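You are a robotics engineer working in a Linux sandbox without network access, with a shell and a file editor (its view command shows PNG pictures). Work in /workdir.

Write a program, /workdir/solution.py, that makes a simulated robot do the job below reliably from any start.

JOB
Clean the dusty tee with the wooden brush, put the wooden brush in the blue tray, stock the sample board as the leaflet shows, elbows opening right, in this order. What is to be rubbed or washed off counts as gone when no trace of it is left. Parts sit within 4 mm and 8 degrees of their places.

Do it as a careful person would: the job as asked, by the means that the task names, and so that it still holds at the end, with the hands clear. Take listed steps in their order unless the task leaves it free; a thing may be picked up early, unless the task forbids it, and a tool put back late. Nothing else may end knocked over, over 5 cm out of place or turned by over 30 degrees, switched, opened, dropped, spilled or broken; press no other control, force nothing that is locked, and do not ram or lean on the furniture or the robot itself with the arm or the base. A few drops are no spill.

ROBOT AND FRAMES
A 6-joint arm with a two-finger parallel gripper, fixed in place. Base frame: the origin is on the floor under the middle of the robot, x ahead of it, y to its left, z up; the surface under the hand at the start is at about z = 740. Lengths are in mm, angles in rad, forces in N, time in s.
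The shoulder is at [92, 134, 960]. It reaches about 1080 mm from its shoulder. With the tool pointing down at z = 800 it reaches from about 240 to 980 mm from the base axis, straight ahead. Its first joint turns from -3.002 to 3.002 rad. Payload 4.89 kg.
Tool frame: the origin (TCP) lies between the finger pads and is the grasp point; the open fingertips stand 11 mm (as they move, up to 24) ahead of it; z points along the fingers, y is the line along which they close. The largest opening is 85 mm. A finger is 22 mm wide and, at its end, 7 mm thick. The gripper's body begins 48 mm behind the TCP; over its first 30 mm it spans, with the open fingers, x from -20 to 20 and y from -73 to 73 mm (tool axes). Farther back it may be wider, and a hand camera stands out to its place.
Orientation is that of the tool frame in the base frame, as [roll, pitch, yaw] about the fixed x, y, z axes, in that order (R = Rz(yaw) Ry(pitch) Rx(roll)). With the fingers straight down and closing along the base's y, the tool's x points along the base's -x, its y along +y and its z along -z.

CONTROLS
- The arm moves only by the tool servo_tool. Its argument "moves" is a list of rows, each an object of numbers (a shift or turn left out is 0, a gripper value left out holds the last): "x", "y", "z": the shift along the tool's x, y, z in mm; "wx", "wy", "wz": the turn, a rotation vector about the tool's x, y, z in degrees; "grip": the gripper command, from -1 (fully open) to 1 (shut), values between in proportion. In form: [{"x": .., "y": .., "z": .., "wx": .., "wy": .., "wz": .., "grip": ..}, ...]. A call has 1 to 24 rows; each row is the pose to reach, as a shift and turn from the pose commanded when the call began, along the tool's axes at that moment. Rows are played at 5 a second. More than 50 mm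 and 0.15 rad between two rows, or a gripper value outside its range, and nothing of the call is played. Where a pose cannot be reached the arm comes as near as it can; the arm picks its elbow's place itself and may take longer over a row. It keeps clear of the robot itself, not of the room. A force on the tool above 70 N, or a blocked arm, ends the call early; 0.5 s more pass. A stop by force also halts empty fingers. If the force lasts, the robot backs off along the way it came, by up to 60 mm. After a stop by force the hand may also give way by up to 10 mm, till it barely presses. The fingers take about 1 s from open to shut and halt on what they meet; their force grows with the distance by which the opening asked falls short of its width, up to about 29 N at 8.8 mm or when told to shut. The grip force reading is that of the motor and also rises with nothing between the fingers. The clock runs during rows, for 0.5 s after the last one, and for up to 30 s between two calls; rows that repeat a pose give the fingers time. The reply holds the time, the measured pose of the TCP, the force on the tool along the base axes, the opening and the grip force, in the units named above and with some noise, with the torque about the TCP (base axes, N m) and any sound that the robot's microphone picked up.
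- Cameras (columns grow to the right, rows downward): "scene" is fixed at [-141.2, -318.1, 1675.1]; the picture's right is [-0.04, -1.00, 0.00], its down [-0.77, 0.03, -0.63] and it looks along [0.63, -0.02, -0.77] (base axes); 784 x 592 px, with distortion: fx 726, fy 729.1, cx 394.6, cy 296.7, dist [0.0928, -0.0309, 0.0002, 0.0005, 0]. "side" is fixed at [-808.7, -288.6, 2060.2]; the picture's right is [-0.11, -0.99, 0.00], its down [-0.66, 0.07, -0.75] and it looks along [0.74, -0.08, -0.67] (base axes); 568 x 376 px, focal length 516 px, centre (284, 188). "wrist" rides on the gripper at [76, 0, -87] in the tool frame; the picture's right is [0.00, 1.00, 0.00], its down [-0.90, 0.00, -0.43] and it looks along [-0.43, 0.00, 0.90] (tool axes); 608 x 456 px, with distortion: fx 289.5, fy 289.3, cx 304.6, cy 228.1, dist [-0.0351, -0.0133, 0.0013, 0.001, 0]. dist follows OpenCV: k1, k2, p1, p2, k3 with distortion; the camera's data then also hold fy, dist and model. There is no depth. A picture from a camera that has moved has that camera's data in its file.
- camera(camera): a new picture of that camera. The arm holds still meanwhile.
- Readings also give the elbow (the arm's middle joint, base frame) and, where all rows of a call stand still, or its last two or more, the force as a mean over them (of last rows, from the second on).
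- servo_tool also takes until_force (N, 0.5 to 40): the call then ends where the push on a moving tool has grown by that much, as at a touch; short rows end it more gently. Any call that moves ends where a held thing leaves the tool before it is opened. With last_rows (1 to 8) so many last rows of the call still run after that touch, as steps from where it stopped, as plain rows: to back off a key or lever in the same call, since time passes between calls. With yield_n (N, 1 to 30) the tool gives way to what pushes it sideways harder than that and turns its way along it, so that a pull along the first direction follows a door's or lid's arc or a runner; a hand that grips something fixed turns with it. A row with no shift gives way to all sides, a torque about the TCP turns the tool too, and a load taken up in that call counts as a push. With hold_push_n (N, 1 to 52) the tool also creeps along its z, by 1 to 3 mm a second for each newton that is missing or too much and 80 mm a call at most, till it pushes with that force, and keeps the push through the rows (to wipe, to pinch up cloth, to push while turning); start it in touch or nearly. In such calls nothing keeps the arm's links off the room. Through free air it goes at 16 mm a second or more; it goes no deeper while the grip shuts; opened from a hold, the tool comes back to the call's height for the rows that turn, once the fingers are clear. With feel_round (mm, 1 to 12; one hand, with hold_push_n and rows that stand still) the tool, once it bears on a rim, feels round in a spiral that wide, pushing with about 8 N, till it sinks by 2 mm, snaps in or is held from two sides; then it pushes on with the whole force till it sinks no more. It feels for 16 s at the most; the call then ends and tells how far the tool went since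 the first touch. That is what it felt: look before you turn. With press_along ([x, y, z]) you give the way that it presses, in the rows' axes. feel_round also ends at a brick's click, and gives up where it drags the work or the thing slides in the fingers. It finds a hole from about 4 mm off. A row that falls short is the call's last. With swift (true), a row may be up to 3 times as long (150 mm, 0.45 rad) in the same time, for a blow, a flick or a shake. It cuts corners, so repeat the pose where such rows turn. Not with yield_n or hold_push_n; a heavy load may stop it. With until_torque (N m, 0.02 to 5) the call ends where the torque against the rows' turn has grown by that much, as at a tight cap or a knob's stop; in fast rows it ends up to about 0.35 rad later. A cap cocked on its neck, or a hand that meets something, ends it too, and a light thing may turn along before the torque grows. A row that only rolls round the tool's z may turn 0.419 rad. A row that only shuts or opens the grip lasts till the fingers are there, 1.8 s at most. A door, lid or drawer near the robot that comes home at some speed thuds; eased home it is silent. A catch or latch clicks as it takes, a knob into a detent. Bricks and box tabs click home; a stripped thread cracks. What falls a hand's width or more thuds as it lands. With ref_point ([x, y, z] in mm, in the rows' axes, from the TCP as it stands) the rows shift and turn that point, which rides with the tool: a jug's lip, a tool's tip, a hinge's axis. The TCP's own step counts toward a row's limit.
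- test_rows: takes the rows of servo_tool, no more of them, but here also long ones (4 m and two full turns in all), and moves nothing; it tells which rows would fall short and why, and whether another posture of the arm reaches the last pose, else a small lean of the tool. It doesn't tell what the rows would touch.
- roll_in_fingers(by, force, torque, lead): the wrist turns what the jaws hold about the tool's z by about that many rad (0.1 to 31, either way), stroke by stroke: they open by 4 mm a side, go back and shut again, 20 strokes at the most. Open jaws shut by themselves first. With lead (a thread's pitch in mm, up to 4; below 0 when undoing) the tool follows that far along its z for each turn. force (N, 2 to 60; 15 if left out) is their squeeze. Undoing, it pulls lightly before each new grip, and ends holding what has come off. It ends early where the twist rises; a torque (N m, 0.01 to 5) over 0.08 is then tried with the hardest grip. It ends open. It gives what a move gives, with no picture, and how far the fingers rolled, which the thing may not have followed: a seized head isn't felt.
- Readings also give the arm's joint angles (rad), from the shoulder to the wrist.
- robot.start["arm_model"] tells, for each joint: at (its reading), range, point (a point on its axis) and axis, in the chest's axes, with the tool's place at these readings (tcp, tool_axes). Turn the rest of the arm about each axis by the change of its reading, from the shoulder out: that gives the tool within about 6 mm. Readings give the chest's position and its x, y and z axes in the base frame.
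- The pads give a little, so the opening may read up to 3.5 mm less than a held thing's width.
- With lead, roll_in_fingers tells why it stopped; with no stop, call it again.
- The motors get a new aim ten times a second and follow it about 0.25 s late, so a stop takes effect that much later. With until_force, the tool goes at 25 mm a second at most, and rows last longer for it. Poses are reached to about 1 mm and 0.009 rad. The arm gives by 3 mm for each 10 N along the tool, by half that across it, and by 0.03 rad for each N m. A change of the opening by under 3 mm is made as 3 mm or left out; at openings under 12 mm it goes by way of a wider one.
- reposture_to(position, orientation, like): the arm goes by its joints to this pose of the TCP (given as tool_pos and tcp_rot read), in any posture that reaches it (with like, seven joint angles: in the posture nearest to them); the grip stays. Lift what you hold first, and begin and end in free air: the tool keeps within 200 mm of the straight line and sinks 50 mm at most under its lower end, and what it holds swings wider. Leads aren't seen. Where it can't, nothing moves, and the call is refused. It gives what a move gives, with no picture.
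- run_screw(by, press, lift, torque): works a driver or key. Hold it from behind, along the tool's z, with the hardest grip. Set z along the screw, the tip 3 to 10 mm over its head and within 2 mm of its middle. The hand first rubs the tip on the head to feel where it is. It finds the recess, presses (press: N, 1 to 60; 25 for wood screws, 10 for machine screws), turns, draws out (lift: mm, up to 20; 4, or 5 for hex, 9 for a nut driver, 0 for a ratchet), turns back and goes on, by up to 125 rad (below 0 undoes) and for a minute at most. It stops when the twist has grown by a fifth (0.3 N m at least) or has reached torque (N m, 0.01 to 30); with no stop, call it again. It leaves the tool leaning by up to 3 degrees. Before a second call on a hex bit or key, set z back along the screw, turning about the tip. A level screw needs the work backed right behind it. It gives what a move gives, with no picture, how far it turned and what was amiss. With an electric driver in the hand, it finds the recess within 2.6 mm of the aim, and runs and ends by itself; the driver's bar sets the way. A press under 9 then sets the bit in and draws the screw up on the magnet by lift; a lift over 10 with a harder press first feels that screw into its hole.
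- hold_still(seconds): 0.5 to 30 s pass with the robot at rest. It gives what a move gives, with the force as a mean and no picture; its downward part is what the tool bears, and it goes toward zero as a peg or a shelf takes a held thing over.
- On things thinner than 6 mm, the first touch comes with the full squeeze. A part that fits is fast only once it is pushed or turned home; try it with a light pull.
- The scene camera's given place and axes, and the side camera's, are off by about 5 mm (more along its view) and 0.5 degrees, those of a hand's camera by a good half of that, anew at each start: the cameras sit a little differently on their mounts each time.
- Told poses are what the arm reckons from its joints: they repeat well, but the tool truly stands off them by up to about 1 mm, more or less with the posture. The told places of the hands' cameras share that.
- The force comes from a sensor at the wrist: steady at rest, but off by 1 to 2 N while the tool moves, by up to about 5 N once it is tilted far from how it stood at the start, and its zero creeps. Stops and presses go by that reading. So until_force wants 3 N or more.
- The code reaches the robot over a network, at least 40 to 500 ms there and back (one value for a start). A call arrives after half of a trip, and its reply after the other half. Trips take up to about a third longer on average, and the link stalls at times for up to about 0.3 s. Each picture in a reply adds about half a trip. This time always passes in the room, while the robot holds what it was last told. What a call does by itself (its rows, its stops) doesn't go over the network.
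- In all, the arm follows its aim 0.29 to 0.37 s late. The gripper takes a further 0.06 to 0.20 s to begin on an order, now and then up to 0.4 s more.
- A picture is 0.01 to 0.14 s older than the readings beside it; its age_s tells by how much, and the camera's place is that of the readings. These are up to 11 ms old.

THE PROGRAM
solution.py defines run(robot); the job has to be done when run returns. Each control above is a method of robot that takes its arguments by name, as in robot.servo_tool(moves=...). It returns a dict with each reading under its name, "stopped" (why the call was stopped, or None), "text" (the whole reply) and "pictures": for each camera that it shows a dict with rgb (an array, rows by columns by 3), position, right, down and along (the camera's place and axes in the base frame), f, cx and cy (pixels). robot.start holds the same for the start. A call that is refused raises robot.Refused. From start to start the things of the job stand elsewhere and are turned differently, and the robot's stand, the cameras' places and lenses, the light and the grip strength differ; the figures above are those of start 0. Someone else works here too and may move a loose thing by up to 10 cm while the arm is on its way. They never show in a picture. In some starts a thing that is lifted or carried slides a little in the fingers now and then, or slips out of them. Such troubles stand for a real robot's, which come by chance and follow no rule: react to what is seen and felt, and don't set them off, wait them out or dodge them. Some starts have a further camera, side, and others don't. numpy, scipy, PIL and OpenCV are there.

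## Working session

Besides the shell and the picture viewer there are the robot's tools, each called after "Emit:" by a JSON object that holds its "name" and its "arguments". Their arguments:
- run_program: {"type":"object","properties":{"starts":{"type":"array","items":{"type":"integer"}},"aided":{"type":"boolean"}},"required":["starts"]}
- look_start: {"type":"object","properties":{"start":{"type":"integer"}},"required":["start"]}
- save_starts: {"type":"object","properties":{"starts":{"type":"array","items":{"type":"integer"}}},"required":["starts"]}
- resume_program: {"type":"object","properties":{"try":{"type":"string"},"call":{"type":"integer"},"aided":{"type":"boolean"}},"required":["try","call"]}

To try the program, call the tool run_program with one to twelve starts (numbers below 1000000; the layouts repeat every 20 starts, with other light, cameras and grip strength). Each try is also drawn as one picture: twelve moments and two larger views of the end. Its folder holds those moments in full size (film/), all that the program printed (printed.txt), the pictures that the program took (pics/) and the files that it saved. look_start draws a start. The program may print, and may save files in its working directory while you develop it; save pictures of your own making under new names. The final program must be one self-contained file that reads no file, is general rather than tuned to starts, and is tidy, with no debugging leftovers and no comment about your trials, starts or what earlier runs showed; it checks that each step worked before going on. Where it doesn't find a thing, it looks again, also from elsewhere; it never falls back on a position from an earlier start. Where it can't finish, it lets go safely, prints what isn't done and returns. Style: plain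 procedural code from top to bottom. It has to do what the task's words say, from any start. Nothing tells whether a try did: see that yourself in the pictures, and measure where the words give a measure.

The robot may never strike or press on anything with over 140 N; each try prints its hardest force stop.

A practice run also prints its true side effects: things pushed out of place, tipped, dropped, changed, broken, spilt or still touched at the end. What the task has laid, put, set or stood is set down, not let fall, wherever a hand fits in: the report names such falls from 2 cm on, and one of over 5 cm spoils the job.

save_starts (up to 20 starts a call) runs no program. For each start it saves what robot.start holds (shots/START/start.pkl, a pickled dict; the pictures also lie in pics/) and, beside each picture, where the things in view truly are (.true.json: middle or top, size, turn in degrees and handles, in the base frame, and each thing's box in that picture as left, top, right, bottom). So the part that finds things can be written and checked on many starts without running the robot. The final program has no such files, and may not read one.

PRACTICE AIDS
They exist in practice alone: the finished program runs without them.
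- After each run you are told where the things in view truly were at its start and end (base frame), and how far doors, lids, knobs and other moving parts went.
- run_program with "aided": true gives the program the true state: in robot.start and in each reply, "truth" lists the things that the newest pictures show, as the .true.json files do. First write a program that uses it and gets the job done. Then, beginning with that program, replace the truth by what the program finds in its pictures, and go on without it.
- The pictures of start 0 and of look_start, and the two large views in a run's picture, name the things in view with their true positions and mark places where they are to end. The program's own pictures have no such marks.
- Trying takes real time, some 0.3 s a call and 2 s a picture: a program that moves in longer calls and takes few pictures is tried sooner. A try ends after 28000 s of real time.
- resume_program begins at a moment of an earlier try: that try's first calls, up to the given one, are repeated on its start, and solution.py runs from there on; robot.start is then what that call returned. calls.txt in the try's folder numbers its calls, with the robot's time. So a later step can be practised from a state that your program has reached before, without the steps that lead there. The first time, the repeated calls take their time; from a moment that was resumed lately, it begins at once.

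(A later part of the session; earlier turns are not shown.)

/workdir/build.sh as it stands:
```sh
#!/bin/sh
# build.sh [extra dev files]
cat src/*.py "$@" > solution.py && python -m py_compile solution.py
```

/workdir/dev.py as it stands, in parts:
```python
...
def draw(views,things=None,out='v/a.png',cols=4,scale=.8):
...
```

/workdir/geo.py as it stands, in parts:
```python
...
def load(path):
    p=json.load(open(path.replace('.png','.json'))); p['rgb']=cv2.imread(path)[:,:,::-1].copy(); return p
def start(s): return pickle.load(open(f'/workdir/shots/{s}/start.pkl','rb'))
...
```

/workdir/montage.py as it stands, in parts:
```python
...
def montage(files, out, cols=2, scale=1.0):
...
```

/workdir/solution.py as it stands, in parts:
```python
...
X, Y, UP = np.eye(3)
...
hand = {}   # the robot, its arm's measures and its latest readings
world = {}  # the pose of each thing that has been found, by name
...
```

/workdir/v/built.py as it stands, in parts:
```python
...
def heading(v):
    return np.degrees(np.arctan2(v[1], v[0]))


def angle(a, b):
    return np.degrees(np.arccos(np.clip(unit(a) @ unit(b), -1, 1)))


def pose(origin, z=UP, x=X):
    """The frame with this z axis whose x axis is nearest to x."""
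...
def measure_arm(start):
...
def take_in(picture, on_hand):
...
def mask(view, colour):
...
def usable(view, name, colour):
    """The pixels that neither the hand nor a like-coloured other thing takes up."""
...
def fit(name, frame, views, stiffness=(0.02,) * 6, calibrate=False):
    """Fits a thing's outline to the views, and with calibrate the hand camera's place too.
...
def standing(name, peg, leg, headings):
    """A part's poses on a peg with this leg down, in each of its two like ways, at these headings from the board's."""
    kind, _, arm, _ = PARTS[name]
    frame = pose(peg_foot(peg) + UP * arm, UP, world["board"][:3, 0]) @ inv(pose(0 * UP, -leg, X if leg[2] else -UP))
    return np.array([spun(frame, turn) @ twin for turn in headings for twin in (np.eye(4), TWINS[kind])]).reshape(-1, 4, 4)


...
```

View /workdir/start0/pics/000_scene.png

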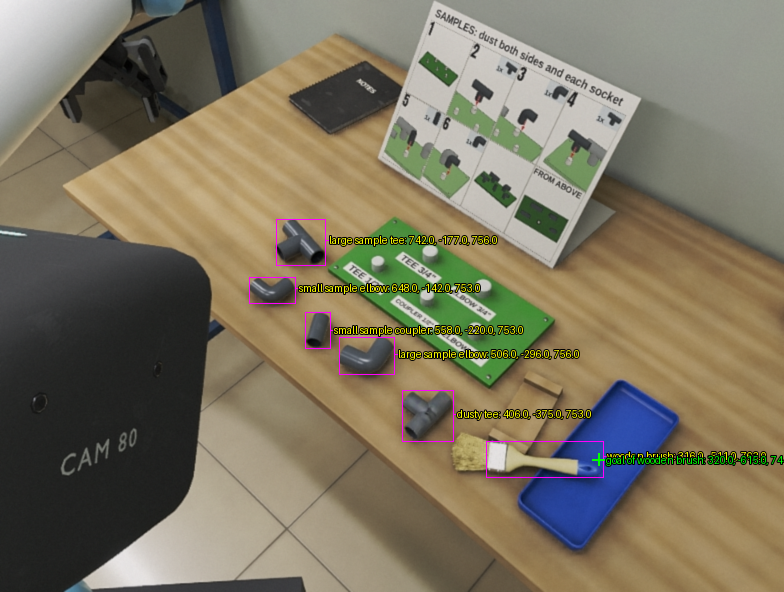

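```bash
cd /workdir && cat > tail.py <<'EOF'


# ---- dev tail
import traceback as _tb, time as _time, pickle as _pk
_L = open("log.txt", "w")
_T = {"t": 0, "calls": 0, "pics": 0, "F": None}
def _say(*a):
    _L.write(f"[{_T['t']:.0f} c{_T['calls']} p{_T['pics']}] " + " ".join(str(x) for x in a) + "\n"); _L.flush()
def _f(F):
    return f"{F[:3,3].round(1).tolist()} x{heading(F[:3,0]):.0f}/{F[2,0]:.2f} zz{F[2,2]:.2f}"
_note = note
def note(reply):
    _T["t"] = reply.get("t", 0); _T["F"] = reply.get("ft_force")
    if reply.get("stopped"): _say("  stopped:", reply["stopped"], np.round(reply["ft_force"], 1).tolist(), "w", reply["grip_width"])
    return _note(reply)
class _Proxy:
    def __init__(s, r): s._r = r; s.start = r.start; s.Refused = r.Refused
    def __getattr__(s, k):
        fn = getattr(s._r, k)
        def call(**kw):
            _T["calls"] += 1; _T["pics"] += k == "camera"
            return fn(**kw)
        return call
def _wrap(name, before=None, after=None):
    fn = globals()[name]
    def w(*a, **k):
        if before: _say(name, before(*a, **k))
        try: r = fn(*a, **k)
        except Trouble as e:
            if not getattr(e, "said", 0): _say("TROUBLE in", name, e); e.said = 1; print("TROUBLE", round(_T["t"]), name, e)
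            raise
        if after: _say(name, "->", after(r, *a, **k))
        return r
    globals()[name] = w
_wrap("survey", None, lambda r, s: "; ".join(f"{n} {_f(F)}" for n, F in world.items()))
_wrap("locate", None, lambda r, n, *a: f"{n} {_f(world[n])}")
_wrap("take_stock", lambda *a: "", lambda r, *a: list(world))
_wrap("pick", lambda n, g, w: f"{n} tilt {angle((world[n]@g)[:3,2],-UP):.0f} w {w}", lambda r, *a: f"w {hand['width']}")
_wrap("put", lambda *g: "", lambda r, *g: "")
_wrap("slide_on", None, lambda r, t: f"off {(hand['pose'][:3,3]-t[:3,3]).round(1)} w {hand['width']}")
_wrap("let_go", lambda: "")
_wrap("brush_socket", None, lambda r, *a: f"{r} {a} w {hand['width']}")
_wrap("brush_side", None, lambda r, *a: f"{r} {a} w {hand['width']}")
_wrap("feel", None, lambda r, g, s, f: f"left {r:.1f} F {np.round(_T['F'],1).tolist()}")
_wrap("travel"); _wrap("bring")
_run = run
def run(robot):
    t0 = _time.time()
    try: _run(_Proxy(robot))
    except Exception: print(_tb.format_exc()[-600:]); _say(_tb.format_exc())
    print("end t", round(_T["t"]), "calls", _T["calls"], "pics", _T["pics"], "real", round(_time.time() - t0))
    _pk.dump(dict(world), open("world.pkl", "wb"))
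EOF
./build.sh tail.py && echo ok
```

```text
ok
```

Emit:
{"name": "run_program", "arguments": {"starts": [0,1,2,3]}}

```text
start 0: the program ran to its end; ended at 1000 s after 468 calls; force stops 0; side effects: none; picture: runs/041_start0/film.png
truly, at the start (base frame, mm): wooden brush middle [316.0, -511.0, 763.0], turned 75.0 degrees; dusty tee middle [406.0, -375.0, 753.0], turned -44.0 degrees; sample tray top [320.0, -615.0, 744.0], turned -135.0 degrees; large sample tee middle [742.0, -177.0, 756.0], turned 33.0 degrees; large sample elbow middle [506.0, -296.0, 756.0], turned -30.0 degrees; small sample coupler middle [558.0, -220.0, 753.0], turned -12.0 degrees; small sample elbow middle [648.0, -142.0, 753.0], turned -45.0 degrees
truly, at the end (base frame, mm): wooden brush middle [324.0, -621.0, 750.0], turned 136.0 degrees; dusty tee middle [687.0, -319.0, 779.0], turned -136.0 degrees; sample tray top [320.0, -615.0, 744.0], turned -135.0 degrees; large sample tee middle [706.0, -409.0, 783.0], turned 45.0 degrees; large sample elbow middle [614.0, -502.0, 783.0], turned 38.0 degrees; small sample coupler middle [609.0, -397.0, 777.0], turned 28.0 degrees; small sample elbow middle [648.0, -142.0, 753.0], turned -45.0 degrees; blue tray middle [320.0, -615.0, 750.0], turned -135.0 degrees; brush rest middle [395.0, -525.0, 750.0], turned -35.0 degrees; small enamel tin middle [543.0, -996.0, 776.0], turned -135.0 degrees
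TROUBLE 298 pick the dusty tee has moved
TROUBLE 1000 locate the coupler is not to be found
da: goals, lambda: among(name, goals, 1, tolerance), standing(name, peg, leg, ANY_HEADING))
    ~~~~~^^^^^^^^^^^^^^^^^^^^^^^^^^^^^^^^^^^^^^^^^^^^^^^^^^^^^^^^^^^^^^^^^^^^^^^^^^^^^^^^^^^^^^^^^^^^^^^^^^^^^^
  File "solution.py", line 1107, in w
    try: r = fn(*a, **k)
             ~~^^^^^^^^^
  File "solution.py", line 877, in bring
    locate(name)
    ~~~~~~^^^^^^
  File "solution.py", line 1107, in w
    try: r = fn(*a, **k)
             ~~^^^^^^^^^
  File "solution.py", line 625, in locate
    raise Trouble(f"the {name} is not to be found")
<run_path>.Trouble: the coupler is not to be found

end t 1000 calls 468 pics 129 real 532

start 1: the program ran to its end; ended at 1202 s after 614 calls; force stops 0; side effects: none; picture: runs/041_start1/film.png
truly, at the start (base frame, mm): wooden brush middle [633.0, -574.0, 757.0], turned 90.0 degrees; dusty tee middle [533.0, -380.0, 753.0], turned -117.0 degrees; sample tray top [356.0, -643.0, 744.0], turned -119.0 degrees; large sample tee middle [878.0, -103.0, 756.0], turned -23.0 degrees; large sample elbow middle [579.0, -270.0, 756.0], turned -120.0 degrees; small sample coupler middle [649.0, -190.0, 753.0], turned -24.0 degrees; small sample elbow middle [733.0, -145.0, 753.0], turned -114.0 degrees; brush rest middle [491.0, -567.0, 750.0], turned -35.0 degrees
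truly, at the end (base frame, mm): wooden brush middle [367.0, -649.0, 750.0], turned 151.0 degrees; dusty tee middle [757.0, -318.0, 779.0], turned -135.0 degrees; sample tray top [356.0, -643.0, 744.0], turned -119.0 degrees; large sample tee middle [777.0, -409.0, 783.0], turned 45.0 degrees; large sample elbow middle [684.0, -502.0, 783.0], turned 37.0 degrees; small sample coupler middle [679.0, -397.0, 777.0], turned 19.0 degrees; small sample elbow middle [733.0, -145.0, 753.0], turned -114.0 degrees; blue tray middle [356.0, -643.0, 750.0], turned -119.0 degrees; brush rest middle [491.0, -567.0, 750.0], turned -35.0 degrees; small enamel tin middle [614.0, -996.0, 776.0], turned -135.0 degrees
TROUBLE 61 pick the brush is not properly in the jaws
TROUBLE 85 pick the brush is not properly in the jaws
TROUBLE 676 pick the brush is not properly in the jaws
TROUBLE 701 pick the brush is not properly in the jaws
TROUBLE 725 pick the brush is not properly in the jaws
TROUBLE 750 pick the brush is not properly in the jaws
TROUBLE 774 pick the brush is not properly in the jaws
TROUBLE 801 pick the brush is not properly in the jaws
TROUBLE 826 pick the brush is not properly in the jaws
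TROUBLE 851 pick the brush is not properly in the jaws
TROUBLE 876 pick the brush is not properly in the jaws
TROUBLE 1202 locate the coupler is not to be found
da: goals, lambda: among(name, goals, 1, tolerance), standing(name, peg, leg, ANY_HEADING))
    ~~~~~^^^^^^^^^^^^^^^^^^^^^^^^^^^^^^^^^^^^^^^^^^^^^^^^^^^^^^^^^^^^^^^^^^^^^^^^^^^^^^^^^^^^^^^^^^^^^^^^^^^^^^
  File "solution.py", line 1107, in w
    try: r = fn(*a, **k)
             ~~^^^^^^^^^
  File "solution.py", line 877, in bring
    locate(name)
    ~~~~~~^^^^^^
  File "solution.py", line 1107, in w
    try: r = fn(*a, **k)
             ~~^^^^^^^^^
  File "solution.py", line 625, in locate
    raise Trouble(f"the {name} is not to be found")
<run_path>.Trouble: the coupler is not to be found

end t 1202 calls 614 pics 169 real 601

start 2: the program ran to its end; ended at 1284 s after 544 calls; force stops 0; side effects: none; picture: runs/041_start2/film.png
truly, at the start (base frame, mm): wooden brush middle [513.0, -447.0, 763.0], turned -52.0 degrees; dusty tee middle [485.0, -286.0, 753.0], turned 45.0 degrees; sample tray top [398.0, -562.0, 744.0], turned -133.0 degrees; large sample tee middle [889.0, -151.0, 756.0], turned -31.0 degrees; large sample elbow middle [549.0, -225.0, 756.0], turned -130.0 degrees; small sample coupler middle [637.0, -82.0, 753.0], turned -66.0 degrees; small sample elbow middle [715.0, -11.0, 753.0], turned -179.0 degrees
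truly, at the end (base frame, mm): wooden brush middle [410.0, -567.0, 750.0], turned -44.0 degrees; dusty tee middle [757.0, -178.0, 779.0], turned 45.0 degrees; sample tray top [402.0, -558.0, 744.0], turned -134.0 degrees; large sample tee middle [776.0, -267.0, 783.0], turned 45.0 degrees; large sample elbow middle [684.0, -360.0, 783.0], turned -134.0 degrees; small sample coupler middle [680.0, -255.0, 777.0], turned -114.0 degrees; small sample elbow middle [715.0, -11.0, 753.0], turned -179.0 degrees; blue tray middle [402.0, -558.0, 750.0], turned -134.0 degrees; brush rest middle [459.0, -406.0, 750.0], turned -30.0 degrees; small enamel tin middle [614.0, -854.0, 776.0], turned -135.0 degrees
TROUBLE 743 pick the brush is not properly in the jaws
TROUBLE 773 pick the brush is not properly in the jaws
TROUBLE 804 pick the brush is not properly in the jaws
TROUBLE 833 pick the brush is not properly in the jaws
TROUBLE 863 pick the brush is not properly in the jaws
TROUBLE 896 pick the brush is not properly in the jaws
TROUBLE 1283 locate the coupler is not to be found
da: goals, lambda: among(name, goals, 1, tolerance), standing(name, peg, leg, ANY_HEADING))
    ~~~~~^^^^^^^^^^^^^^^^^^^^^^^^^^^^^^^^^^^^^^^^^^^^^^^^^^^^^^^^^^^^^^^^^^^^^^^^^^^^^^^^^^^^^^^^^^^^^^^^^^^^^^
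  File "solution.py", line 1107, in w
    try: r = fn(*a, **k)
             ~~^^^^^^^^^
  File "solution.py", line 877, in bring
    locate(name)
    ~~~~~~^^^^^^
  File "solution.py", line 1107, in w
    try: r = fn(*a, **k)
             ~~^^^^^^^^^
  File "solution.py", line 625, in locate
    raise Trouble(f"the {name} is not to be found")
<run_path>.Trouble: the coupler is not to be found

end t 1283 calls 544 pics 149 real 604

start 3: the program ran to its end; ended at 1210 s after 611 calls; force stops 0; side effects: none; picture: runs/041_start3/film.png
truly, at the start (base frame, mm): wooden brush middle [334.0, -429.0, 761.0], turned 96.0 degrees; dusty tee middle [517.0, -315.0, 753.0], turned 90.0 degrees; sample tray top [354.0, -529.0, 744.0], turned -126.0 degrees; large sample tee middle [890.0, -171.0, 756.0], turned -52.0 degrees; large sample elbow middle [569.0, -199.0, 756.0], turned 67.0 degrees; small sample coupler middle [653.0, -135.0, 753.0], turned -63.0 degrees; small sample elbow middle [745.0, -31.0, 753.0], turned 96.0 degrees; blue tray middle [354.0, -529.0, 750.0], turned -126.0 degrees; brush rest middle [415.0, -429.0, 750.0], turned -26.0 degrees
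truly, at the end (base frame, mm): wooden brush middle [364.0, -537.0, 750.0], turned 144.0 degrees; dusty tee middle [757.0, -248.0, 779.0], turned 45.0 degrees; sample tray top [354.0, -529.0, 744.0], turned -126.0 degrees; large sample tee middle [776.0, -338.0, 783.0], turned 46.0 degrees; large sample elbow middle [684.0, -430.0, 783.0], turned 38.0 degrees; small sample coupler middle [679.0, -326.0, 777.0], turned 33.0 degrees; small sample elbow middle [745.0, -31.0, 753.0], turned 96.0 degrees; blue tray middle [354.0, -529.0, 750.0], turned -126.0 degrees; brush rest middle [416.0, -430.0, 750.0], turned -26.0 degrees; small enamel tin middle [614.0, -925.0, 776.0], turned -135.0 degrees
TROUBLE 63 pick the fingers met something beside the brush
TROUBLE 84 pick the fingers met something beside the brush
TROUBLE 697 pick the brush is not properly in the jaws
TROUBLE 723 pick the brush is not properly in the jaws
TROUBLE 749 pick the brush is not properly in the jaws
TROUBLE 773 pick the brush is not properly in the jaws
TROUBLE 799 pick the brush is not properly in the jaws
TROUBLE 826 pick the brush is not properly in the jaws
TROUBLE 853 pick the brush is not properly in the jaws
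TROUBLE 877 pick the brush is not properly in the jaws
TROUBLE 1209 locate the coupler is not to be found
da: goals, lambda: among(name, goals, 1, tolerance), standing(name, peg, leg, ANY_HEADING))
    ~~~~~^^^^^^^^^^^^^^^^^^^^^^^^^^^^^^^^^^^^^^^^^^^^^^^^^^^^^^^^^^^^^^^^^^^^^^^^^^^^^^^^^^^^^^^^^^^^^^^^^^^^^^
  File "solution.py", line 1107, in w
    try: r = fn(*a, **k)
             ~~^^^^^^^^^
  File "solution.py", line 877, in bring
    locate(name)
    ~~~~~~^^^^^^
  File "solution.py", line 1107, in w
    try: r = fn(*a, **k)
             ~~^^^^^^^^^
  File "solution.py", line 625, in locate
    raise Trouble(f"the {name} is not to be found")
<run_path>.Trouble: the coupler is not to be found

end t 1209 calls 611 pics 169 real 609
```

```bash
cd /workdir && ls runs/041_start0 && cut -c1-190 runs/041_start0/log.txt | grep -v "^ \|Traceback"
```

```text
calls.txt
film
film.png
log.txt
pics
printed.txt
solution.py
world.pkl
[43 c23 p11] take_stock 
[43 c23 p11] take_stock -> ['board', 'leaflet', 'tray', 'brush', 'large tee', 'large elbow', 'dusty tee', 'small elbow', 'coupler']
[43 c23 p11] survey -> board [626.9, -416.3, 752.0] x-135/0.00 zz1.00; leaflet [827.4, -473.0, 740.0] x-136/-0.00 zz0.89; tray [318.8, -615.2, 740.0] x-45/0.00 zz1.00; brush [315.2, -511.7, 
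[57 c29 p14] locate -> brush [315.5, -511.0, 761.5] x75/-0.18 zz0.95
[57 c29 p14] pick brush tilt 18 w 40
[68 c33 p15] feel -> left 0.5 F [0.0, 0.5, 0.4]
[69 c34 p15] pick -> w 40.1
[69 c34 p15] put 
[79 c37 p15] feel -> left 1.0 F [-1.3, 1.1, 2.6]
[82 c39 p15] put -> 
[91 c46 p18] locate -> brush [694.5, -356.3, 778.0] x101/0.00 zz1.00
[100 c52 p21] locate -> dusty tee [396.6, -384.7, 753.4] x136/0.00 zz0.00
[100 c52 p21] pick dusty tee tilt 45 w 26.8
[111 c56 p22] feel -> left 0.6 F [-3.1, 0.2, 3.9]
[112 c57 p22] pick -> w 26.4
[112 c57 p22] put 
[124 c61 p22] feel -> left 0.6 F [2.1, 1.7, 1.2]
[124 c61 p22] slide_on -> off [0.5 0.  0.3] w 26.4
[128 c63 p22] put -> 
[138 c70 p25] locate -> dusty tee [537.1, -467.8, 791.1] x77/-1.00 zz-0.00
[146 c76 p28] locate -> brush [694.5, -356.3, 778.0] x101/0.00 zz1.00
[146 c76 p28] pick brush tilt 45 w 40.0
[157 c80 p29] feel -> left 0.5 F [-2.9, 0.7, 2.0]
[158 c81 p29] pick -> w 40.1
[170 c87 p31] feel -> left 0.4 F [-0.5, -0.5, 1.2]
[175 c89 p31] feel -> left 0.8 F [-0.2, 0.3, 1.8]
[202 c99 p32] brush_socket -> True (array([-0., -0., -1.]), 4.5) w 40.1
[209 c103 p33] feel -> left 1.1 F [0.9, -0.2, 2.0]
[213 c105 p33]   stopped: stopped in row 8: the force on the tool changed by as much as was asked; the commanded pose now lies on the row's line, as far along as the tool got [1.0, -1.1, 2.0
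[213 c105 p33] feel -> left 7.2 F [1.0, -1.1, 2.0]
[216 c108 p34] brush_socket -> False (array([-0., -0., -1.]), -4.5) w 40.1
[223 c112 p35] feel -> left 0.5 F [0.0, -0.3, 1.6]
[227 c114 p35]   stopped: stopped in row 6: the force on the tool changed by as much as was asked; the commanded pose now lies on the row's line, as far along as the tool got [0.9, -0.3, 2.1
[227 c114 p35] feel -> left 11.0 F [0.9, -0.3, 2.1]
[230 c117 p36] brush_socket -> False (array([-0., -0., -1.]), 3) w 40.1
[237 c121 p37] feel -> left 0.6 F [-0.2, 0.2, 1.1]
[242 c123 p37] feel -> left 0.6 F [1.4, 0.4, 2.4]
[269 c133 p38] brush_socket -> True (array([-0., -0., -1.]), -3) w 40.1
[269 c133 p38] put 
[279 c136 p38]   stopped: stopped in row 19: the force on the tool changed by as much as was asked; the commanded pose now lies on the row's line, as far along as the tool got [-3.3, 0.8, 3.
[279 c136 p38] feel -> left 2.0 F [-3.3, 0.8, 3.0]
[282 c138 p38] put -> 
[294 c145 p41] locate -> dusty tee [537.1, -467.8, 791.1] x98/-1.00 zz-0.00
[294 c145 p41] pick dusty tee tilt 45 w 26.8
[298 c147 p42] TROUBLE in pick the dusty tee has moved
[298 c147 p42] let_go 
[311 c155 p45] locate -> dusty tee [537.1, -467.8, 791.1] x96/-1.00 zz-0.00
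[311 c155 p45] pick dusty tee tilt 45 w 26.8
[323 c159 p46] feel -> left 1.0 F [-0.7, 0.6, -0.8]
[324 c160 p46] pick -> w 26.8
[324 c160 p46] put 
[336 c165 p46]   stopped: stopped in row 6: the force on the tool changed by as much as was asked; the commanded pose now lies on the row's line, as far along as the tool got [0.1, 0.9, -0.2
[336 c165 p46] feel -> left 19.9 F [0.1, 0.9, -0.2]
[344 c166 p46]   stopped: stopped in row 3: it sank and bears again, or is held from two sides; the commanded pose is now the measured one [1.3, -1.1, -0.7] w 26.8
[344 c166 p46] slide_on -> off [-0.7  2.3  1.2] w 26.8
[347 c168 p46] put -> 
[359 c175 p49] locate -> dusty tee [537.1, -467.8, 791.1] x-14/0.00 zz1.00
[367 c181 p52] locate -> brush [694.1, -356.1, 778.0] x101/0.00 zz1.00
[367 c181 p52] pick brush tilt 45 w 40.0
[377 c185 p53] feel -> left 0.6 F [-3.3, 0.3, 2.7]
[379 c186 p53] pick -> w 40.1
[423 c200 p56] brush_side -> None (1,) w 40.1
[466 c212 p58] brush_side -> None (-1,) w 40.1
[476 c216 p59] feel -> left 0.8 F [-1.0, 0.1, 1.9]
[481 c218 p59] feel -> left 1.2 F [-0.5, 0.4, 1.6]
[508 c228 p60] brush_socket -> True (array([1., 0., 0.]), 4.5) w 40.1
[515 c232 p61] feel -> left 0.4 F [-1.1, 0.1, 2.0]
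[519 c234 p61] feel -> left 0.9 F [-0.2, 0.0, 2.0]
[547 c244 p62] brush_socket -> True (array([1., 0., 0.]), -4.5) w 40.1
[562 c249 p63] feel -> left 0.4 F [-1.4, 0.3, 0.1]
[566 c251 p63] feel -> left 0.4 F [-1.3, 1.1, 0.2]
[593 c261 p64] brush_socket -> True (array([-1., -0., -0.]), 4.5) w 40.1
[600 c265 p65] feel -> left 0.4 F [-0.9, 0.4, -0.9]
[605 c267 p65] feel -> left 0.5 F [-1.7, 0.6, -0.1]
[632 c277 p66] brush_socket -> True (array([-1., -0., -0.]), -4.5) w 40.1
[632 c277 p66] put 
[644 c280 p66]   stopped: stopped in row 19: the force on the tool changed by as much as was asked; the commanded pose now lies on the row's line, as far along as the tool got [-3.6, 0.9, 3.
[644 c280 p66] feel -> left 2.4 F [-3.6, 0.9, 3.1]
[647 c282 p66] put -> 
[657 c289 p69] locate -> tray [319.2, -615.4, 740.0] x-45/-0.00 zz1.00
[666 c295 p72] locate -> brush [693.4, -356.6, 778.0] x100/0.00 zz1.00
[666 c295 p72] pick brush tilt 0 w 14
[677 c299 p73] feel -> left 0.5 F [-1.5, 0.4, 1.2]
[679 c300 p73] pick -> w 14.4
[679 c300 p73] put 
[689 c303 p73]   stopped: stopped in row 19: the force on the tool changed by as much as was asked; the commanded pose now lies on the row's line, as far along as the tool got [-1.6, 0.3, 1.
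[689 c303 p73] feel -> left 1.3 F [-1.6, 0.3, 1.1]
[692 c305 p73] put -> 
[701 c312 p76] locate -> brush [321.8, -620.2, 750.5] x136/0.01 zz1.00
[712 c318 p79] locate -> large tee [750.3, -190.0, 756.2] x-147/0.00 zz-0.00
[712 c318 p79] pick large tee tilt 40 w 32.4
[722 c322 p80] feel -> left 1.0 F [-3.9, 0.7, 3.1]
[724 c323 p80] pick -> w 31.5
[724 c323 p80] put 
[736 c327 p80] feel -> left 0.8 F [-0.5, 2.0, 0.1]
[736 c327 p80] slide_on -> off [-0.   0.5  0.6] w 31.5
[739 c329 p80] put -> 
[750 c336 p83] locate -> large tee [704.7, -409.3, 798.3] x-135/-0.00 zz1.00
[759 c342 p86] locate -> large elbow [483.9, -301.8, 756.2] x60/-0.00 zz0.00
[759 c342 p86] pick large elbow tilt 40 w 32.4
[770 c346 p87] feel -> left 0.8 F [-0.6, -0.5, -0.5]
[772 c347 p87] pick -> w 31.5
[772 c347 p87] put 
[785 c352 p87] feel -> left 0.5 F [-3.5, 1.1, 1.6]
[785 c352 p87] slide_on -> off [ 0.4 -0.2 -0.3] w 31.5
[788 c354 p87] put -> 
[800 c361 p90] locate -> large elbow [623.3, -490.5, 798.3] x-15/0.00 zz1.00
[800 c361 p90] pick large elbow tilt 0 w 32.4
[810 c365 p91] feel -> left 0.8 F [-1.3, -0.3, 1.9]
[811 c366 p91] pick -> w 31.9
[811 c366 p91] put 
[817 c368 p91]   stopped: stopped in row 4: the force on the tool changed by as much as was asked; the commanded pose now lies on the row's line, as far along as the tool got [-0.9, -0.2, 1.
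[817 c368 p91] feel -> left 5.0 F [-0.9, -0.2, 1.2]
[820 c370 p91] put -> 
[832 c377 p94] locate -> large elbow [623.3, -490.5, 798.3] x-132/0.00 zz1.00
[841 c383 p97] locate -> dusty tee [537.1, -467.8, 791.1] x-10/0.00 zz1.00
[841 c383 p97] pick dusty tee tilt 0 w 26.8
[851 c387 p98] feel -> left 1.0 F [-1.8, -0.4, 1.9]
[852 c388 p98] pick -> w 26.8
[852 c388 p98] put 
[862 c392 p98] feel -> left 0.8 F [-1.3, -0.5, 1.1]
[862 c392 p98] slide_on -> off [ 0.8 -0.1  0.1] w 26.8
[865 c394 p98] put -> 
[876 c401 p101] locate -> dusty tee [685.7, -319.5, 791.1] x44/0.00 zz1.00
[885 c407 p104] locate -> coupler [557.7, -220.0, 753.4] x78/-0.00 zz0.00
[885 c407 p104] pick coupler tilt 45 w 26.8
[896 c411 p105] feel -> left 0.3 F [-3.6, -1.4, 5.4]
[898 c412 p105] pick -> w 26.8
[898 c412 p105] put 
[907 c416 p105]   stopped: stopped in row 7: the force on the tool changed by as much as was asked; the commanded pose now lies on the row's line, as far along as the tool got [0.1, -0.6, 0.
[907 c416 p105] feel -> left 17.6 F [0.1, -0.6, 0.1]
[916 c417 p105]   stopped: stopped in row 3: it sank and bears again, or is held from two sides; the commanded pose is now the measured one [1.7, -1.4, 1.0] w 26.8
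[916 c417 p105] slide_on -> off [-0.6  1.2 -0.5] w 26.8
[919 c419 p105] put -> 
[948 c438 p114] take_stock 
[948 c438 p114] take_stock -> ['board', 'leaflet', 'tray', 'brush', 'large tee', 'large elbow', 'dusty tee', 'small elbow', 'coupler']
[977 c456 p123] take_stock 
[977 c456 p123] take_stock -> ['board', 'leaflet', 'tray', 'brush', 'large tee', 'large elbow', 'dusty tee', 'small elbow']
[1000 c468 p129] take_stock 
[1000 c468 p129] take_stock -> ['board', 'leaflet', 'tray', 'brush', 'large elbow', 'dusty tee', 'small elbow']
[1000 c468 p129] TROUBLE in locate the coupler is not to be found
<run_path>.Trouble: the coupler is not to be found
```

View /workdir/runs/041_start0/film.png

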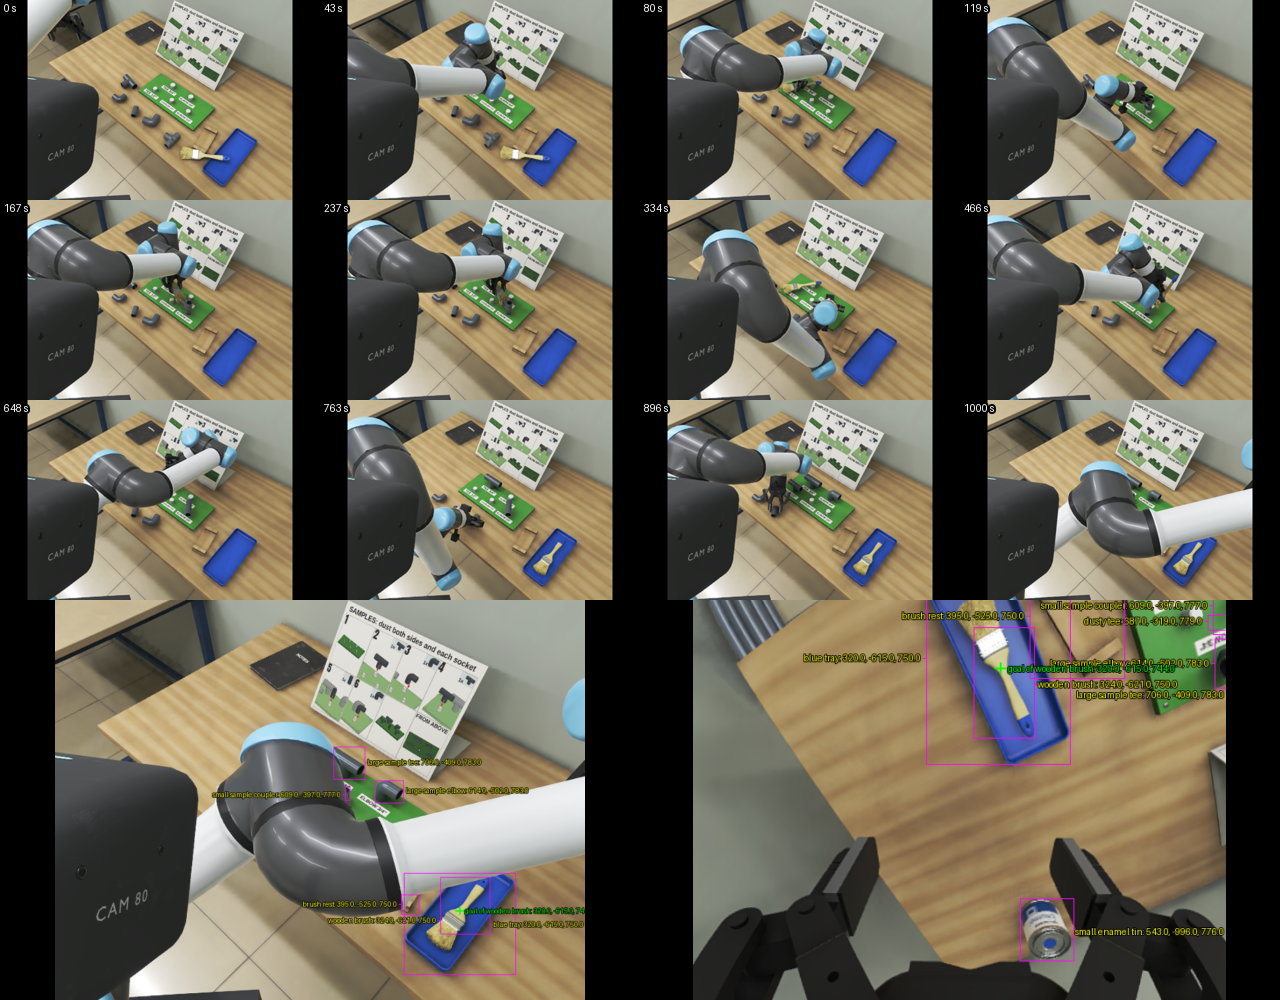

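```bash
cd /workdir && ls runs/041_start0/pics/*wrist.png | wc -l && python - <<'EOF'
import glob,cv2
from montage import montage
fs=sorted(glob.glob('runs/041_start0/pics/*wrist.png'))
montage([cv2.imread(fs[i]) for i in (92,93,94,106,107,108)],'v/a.png',3,1)
EOF
cat montage.py; grep -h -A3 "TROUBLE" runs/041_start1/log.txt | cut -c1-150 | head -30; grep -B6 -A2 "TROUBLE" runs/041_start2/log.txt | cut -c1-150 | head -24; head -c 1500 runs/041_start2/calls.txt
```

```text
130
import sys, cv2, numpy as np
def montage(files, out, cols=2, scale=1.0):
    ims=[cv2.imread(f) if isinstance(f,str) else f for f in files]
    h=max(i.shape[0] for i in ims); w=max(i.shape[1] for i in ims)
    rows=(len(ims)+cols-1)//cols
    M=np.zeros((rows*h,cols*w,3),np.uint8)
    for k,i in enumerate(ims):
        M[(k//cols)*h:(k//cols)*h+i.shape[0],(k%cols)*w:(k%cols)*w+i.shape[1]]=i
    if scale!=1: M=cv2.resize(M,None,fx=scale,fy=scale,interpolation=cv2.INTER_AREA if scale<1 else cv2.INTER_CUBIC)
    cv2.imwrite(out,M)
if __name__=='__main__':
    montage(sys.argv[4:],sys.argv[1],int(sys.argv[2]),float(sys.argv[3]))
[61 c34 p15] TROUBLE in pick the brush is not properly in the jaws
[61 c34 p15] let_go 
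[72 c43 p18] locate -> brush [633.7, -572.3, 758.1] x90/0.00 zz1.00
[72 c43 p18] pick brush tilt 3 w 14
--
[85 c48 p19] TROUBLE in pick the brush is not properly in the jaws
[85 c48 p19] let_go 
[99 c57 p22] locate -> brush [633.7, -571.8, 757.3] x90/-0.00 zz1.00
[99 c57 p22] pick brush tilt 1 w 19
--
[676 c320 p77] TROUBLE in pick the brush is not properly in the jaws
[676 c320 p77] let_go 
[688 c329 p80] locate -> brush [751.5, -433.9, 778.0] x44/-0.00 zz1.00
[688 c329 p80] pick brush tilt 0 w 14
--
[701 c334 p81] TROUBLE in pick the brush is not properly in the jaws
[701 c334 p81] let_go 
[714 c343 p84] locate -> brush [752.6, -433.4, 778.0] x45/-0.00 zz1.00
[714 c343 p84] pick brush tilt 20 w 14
--
[725 c348 p85] TROUBLE in pick the brush is not properly in the jaws
[725 c348 p85] let_go 
[737 c357 p88] locate -> brush [753.6, -432.4, 778.0] x46/-0.00 zz1.00
[737 c357 p88] pick brush tilt 20 w 14
--
[750 c362 p89] TROUBLE in pick the brush is not properly in the jaws
[750 c362 p89] let_go 
[762 c371 p92] locate -> brush [754.7, -432.6, 778.0] x45/-0.00 zz1.00
[762 c371 p92] pick brush tilt 20 w 14
--
[696 c277 p65] feel -> left 4.0 F [0.2, -0.5, 2.3]
[700 c279 p65] put -> 
[716 c287 p68] locate -> tray [396.9, -562.0, 740.0] x137/-0.00 zz1.00
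[729 c293 p71] locate -> brush [766.4, -237.6, 778.0] x-78/0.00 zz1.00
[729 c293 p71] pick brush tilt 0 w 14
[741 c297 p72] feel -> left 0.4 F [0.9, 0.0, 0.4]
[743 c298 p72] TROUBLE in pick the brush is not properly in the jaws
[743 c298 p72] let_go 
[758 c307 p75] locate -> brush [765.1, -237.8, 778.0] x-78/0.00 zz1.00
[758 c307 p75] pick brush tilt 0 w 14
[771 c311 p76] feel -> left 0.5 F [0.1, 0.1, 1.0]
[773 c312 p76] TROUBLE in pick the brush is not properly in the jaws
[773 c312 p76] let_go 
[790 c321 p79] locate -> brush [764.0, -238.1, 778.0] x-77/0.00 zz1.00
[790 c321 p79] pick brush tilt 20 w 14
[802 c325 p80] feel -> left 0.8 F [1.2, -0.1, 0.4]
[804 c326 p80] TROUBLE in pick the brush is not properly in the jaws
[804 c326 p80] let_go 
[819 c335 p83] locate -> brush [763.2, -238.1, 778.0] x-77/0.00 zz1.00
[819 c335 p83] pick brush tilt 20 w 14
[831 c339 p84] feel -> left 0.7 F [0.1, -0.2, 0.4]
[833 c340 p84] TROUBLE in pick the brush is not properly in the jaws
[833 c340 p84] let_go 
[848 c349 p87] locate -> brush [761.8, -238.4, 778.0] x-77/0.00 zz1.00
1 5.0 s servo_tool
2 5.5 s camera
3 9.2 s servo_tool
4 9.6 s camera
5 12.2 s servo_tool
6 12.7 s camera
7 15.8 s servo_tool
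8 16.2 s camera
9 19.4 s servo_tool
10 19.8 s camera
11 22.7 s servo_tool
12 23.2 s camera
13 25.8 s servo_tool
14 26.2 s camera
15 30.5 s servo_tool
16 31.0 s camera
17 35.5 s servo_tool
18 36.0 s camera
19 42.1 s servo_tool
20 44.1 s servo_tool
21 44.6 s camera
22 49.1 s servo_tool
23 49.6 s camera
24 58.4 s servo_tool
25 58.8 s camera
26 61.4 s servo_tool
27 61.8 s camera
28 64.3 s servo_tool
29 64.8 s camera
30 67.6 s servo_tool
31 68.0 s camera
32 70.4 s servo_tool
33 75.2 s servo_tool
34 76.9 s servo_tool
35 78.6 s servo_tool
36 82.3 s servo_tool
37 86.9 s servo_tool
38 88.6 s servo_tool
39 90.6 s servo_tool
40 92.7 s servo_tool
41 96.0 s servo_tool
42 96.4 s camera
43 98.9 s servo_tool
44 99.4 s camera
45 101.9 s servo_tool
46 102.3 s camera
47 105.8 s servo_tool
48 106.3 s camera
49 109.2 s servo_tool
50 109.6 s camera
51 112.5 s servo_tool
52 113.0 s camera
53 118.5 s servo_tool
54 119.0 s camera
55 121.3 s servo_tool
56 126.2 s servo_tool
57 128.0 s servo_tool
58 129.7 s servo_tool
59 135.7 s servo_tool
60 137.2 s servo_tool
61 138.4 s servo_tool
62 142.7 s servo_tool
63 144.4 s servo_tool
64 146.2 s servo_tool
65 148.3 s servo_tool
66 151.6 s servo_tool
67 152.0 s camera
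68 155.0 s servo_tool
69 155.5 s camera
70 158.6 s servo_tool
71 159.0 s camera
72 162.6 s servo_tool
73 163.1 s camera
74 165.6 s servo_tool
75 166.0 s camera
76 168.6 s serv
```

View /workdir/v/a.png

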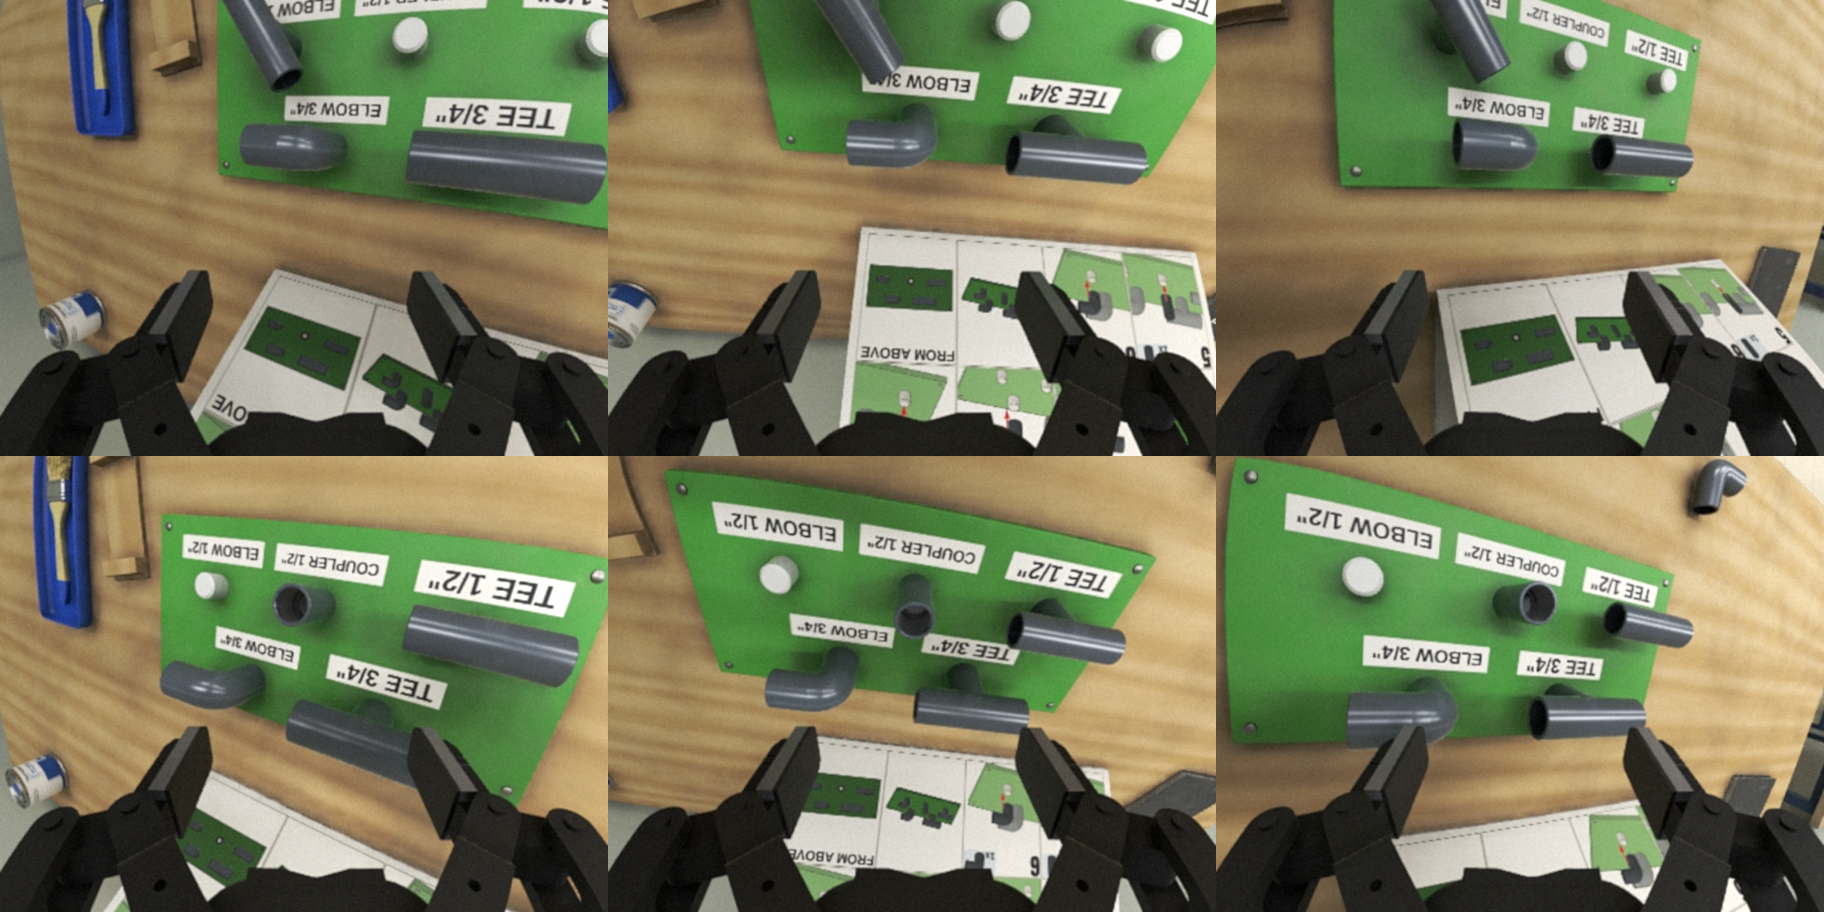

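```bash
cd /workdir && cat >> dev.py <<'EOF'
import pickle
def run_views(run,idx,s=None):
    """views of an old run without snaps.pkl"""
    s=int(run.split('start')[1]); W=pickle.load(open('v/worlds.pkl','rb'))[s]; hand['camera error'],hand['white']=W[1],W[2]; hand['load']=None
    fs=sorted(glob.glob(f'runs/{run}/pics/*wrist.png'))[1:]
    st=start(s); note(st); measure_arm(st); p=st['pictures']['wrist']; M=np.linalg.inv(hand['pose'])@pose(p['position'],p['along'],np.array(p['right']))
    out=[]
    for i in idx:
        p=load(fs[i]); hand['pose']=pose(p['position'],p['along'],np.array(p['right']))@np.linalg.inv(M); hand['width']=85.
        out.append(take_in(p,True))
    return out
EOF
cat > t4.py <<'EOF'
from dev import *
vs=run_views('041_start0',[105,106,107])
world.update(pickle.load(open('runs/041_start0/world.pkl','rb')))
world['large tee']=standing('large tee','large tee',-UP,[0])[0]
F=standing('coupler','coupler',-UP,[0])[0]
G,sh,n=fit('coupler',F,vs); print(G.round(2),F[:3,3],sh,n)
ims=draw(vs,{'coupler':F,'large elbow':world['large elbow']},None)
for v in vs:
    m=mask(v,'plain')*150+usable(v,'coupler','plain')*100
    ims.append(cv2.cvtColor(m.astype(np.uint8),cv2.COLOR_GRAY2BGR))
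montage([i[60:330,130:480] for i in ims],'v/a.png',3,1.7)
v=vs[1]; print((v['rgb']/hand['white'])[115:185:5,307].round())
EOF
python t4.py
```

```text
[[-6.8000e-01  6.1000e-01  4.1000e-01  6.0028e+02]
 [-7.3000e-01 -5.5000e-01 -4.0000e-01 -3.8989e+02]
 [-2.0000e-02 -5.7000e-01  8.2000e-01  7.8432e+02]
 [ 0.0000e+00  0.0000e+00  0.0000e+00  1.0000e+00]] [ 607.84904818 -397.1735571   777.4997592 ] 0.5370370370370371 108
[[60. 94. 55.]
 [43. 60. 49.]
 [51. 66. 56.]
 [57. 72. 64.]
 [56. 70. 60.]
 [56. 70. 63.]
 [70. 81. 85.]
 [63. 65. 70.]
 [56. 57. 59.]
 [32. 34. 36.]
 [38. 38. 38.]
 [37. 40. 39.]
 [39. 41. 44.]
 [70. 76. 82.]]
```

View /workdir/v/a.png

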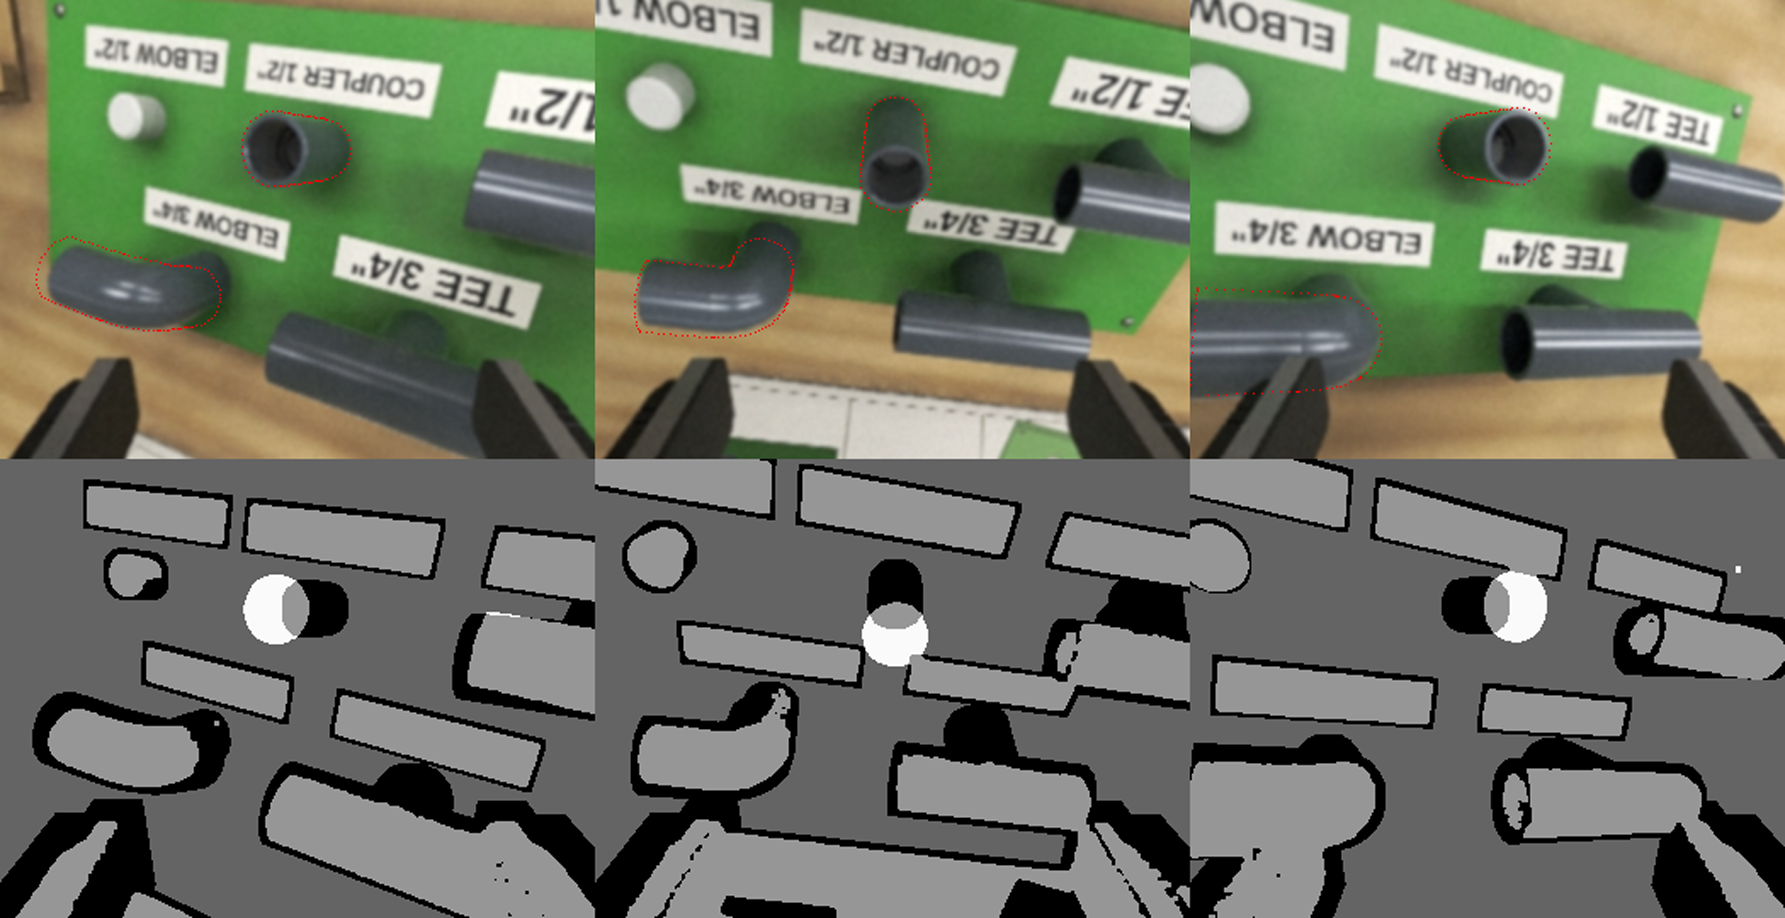

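```bash
cd /workdir && sed -n 1,12p runs/041_start1/log.txt | cut -c1-150; cat > solution.py <<'EOF'
def run(robot):
    print(robot.start["tool_pos"], robot.start["grip_width"])
    r = robot.servo_tool(moves=[{"grip": 1}]); print(r["t"], r["grip_width"], r["finger_force"], r["stopped"])
    r = robot.hold_still(seconds=0.5); print(r["t"], r["grip_width"], r["finger_force"])
    r = robot.hold_still(seconds=1); print(r["t"], r["grip_width"], r["finger_force"])
    robot.camera(camera="wrist")
EOF
```

```text
[38 c23 p11] take_stock 
[38 c23 p11] take_stock -> ['board', 'leaflet', 'tray', 'brush', 'large tee', 'large elbow', 'dusty tee', 'small elbow', 'coupler']
[38 c23 p11] survey -> board [699.0, -415.4, 752.0] x-135/0.00 zz1.00; leaflet [852.1, -587.8, 740.0] x-134/-0.00 zz0.89; tray [356.3, -643.1, 740.0] 
[50 c29 p14] locate -> brush [633.0, -572.6, 757.8] x90/0.00 zz1.00
[50 c29 p14] pick brush tilt 2 w 14
[60 c33 p15] feel -> left 0.5 F [0.0, -0.1, 0.1]
[61 c34 p15] TROUBLE in pick the brush is not properly in the jaws
[61 c34 p15] let_go 
[72 c43 p18] locate -> brush [633.7, -572.3, 758.1] x90/0.00 zz1.00
[72 c43 p18] pick brush tilt 3 w 14
[84 c47 p19] feel -> left 0.1 F [-0.1, -0.2, 0.2]
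[85 c48 p19] TROUBLE in pick the brush is not properly in the jaws
```

Emit:
{"name": "resume_program", "arguments": {"try": "041_start1", "call": 33}}

```text
start 1: the program ran to its end; ended at 64 s after 4 calls; force stops 0; side effects: sample brush is still touched; picture: runs/042_start1/film.png
truly, at the start (base frame, mm): wooden brush middle [633.0, -574.0, 757.0], turned 90.0 degrees; dusty tee middle [533.0, -380.0, 753.0], turned -117.0 degrees; sample tray top [356.0, -643.0, 744.0], turned -119.0 degrees; large sample tee middle [878.0, -103.0, 756.0], turned -23.0 degrees; large sample elbow middle [579.0, -270.0, 756.0], turned -120.0 degrees; small sample coupler middle [649.0, -190.0, 753.0], turned -24.0 degrees; small sample elbow middle [733.0, -145.0, 753.0], turned -114.0 degrees; brush rest middle [491.0, -567.0, 750.0], turned -35.0 degrees
truly, at the end (base frame, mm): wooden brush middle [633.0, -573.0, 757.0], turned 90.0 degrees; dusty tee middle [533.0, -380.0, 753.0], turned -117.0 degrees; sample tray top [356.0, -643.0, 744.0], turned -119.0 degrees; large sample tee middle [878.0, -103.0, 756.0], turned -23.0 degrees; large sample elbow middle [579.0, -270.0, 756.0], turned -120.0 degrees; small sample coupler middle [649.0, -190.0, 753.0], turned -24.0 degrees; small sample elbow middle [733.0, -145.0, 753.0], turned -114.0 degrees; brush rest middle [491.0, -567.0, 750.0], turned -35.0 degrees; sample board leaflet middle [916.0, -646.0, 873.0], turned -134.0 degrees; blue tray middle [356.0, -643.0, 750.0], turned -119.0 degrees; small enamel tin middle [614.0, -996.0, 776.0], turned -135.0 degrees
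[634.0, -584.8, 778.0] 26.9
61.1 18.7 32.0 None
62.2 18.7 31.8
63.8 18.7 32.3
```

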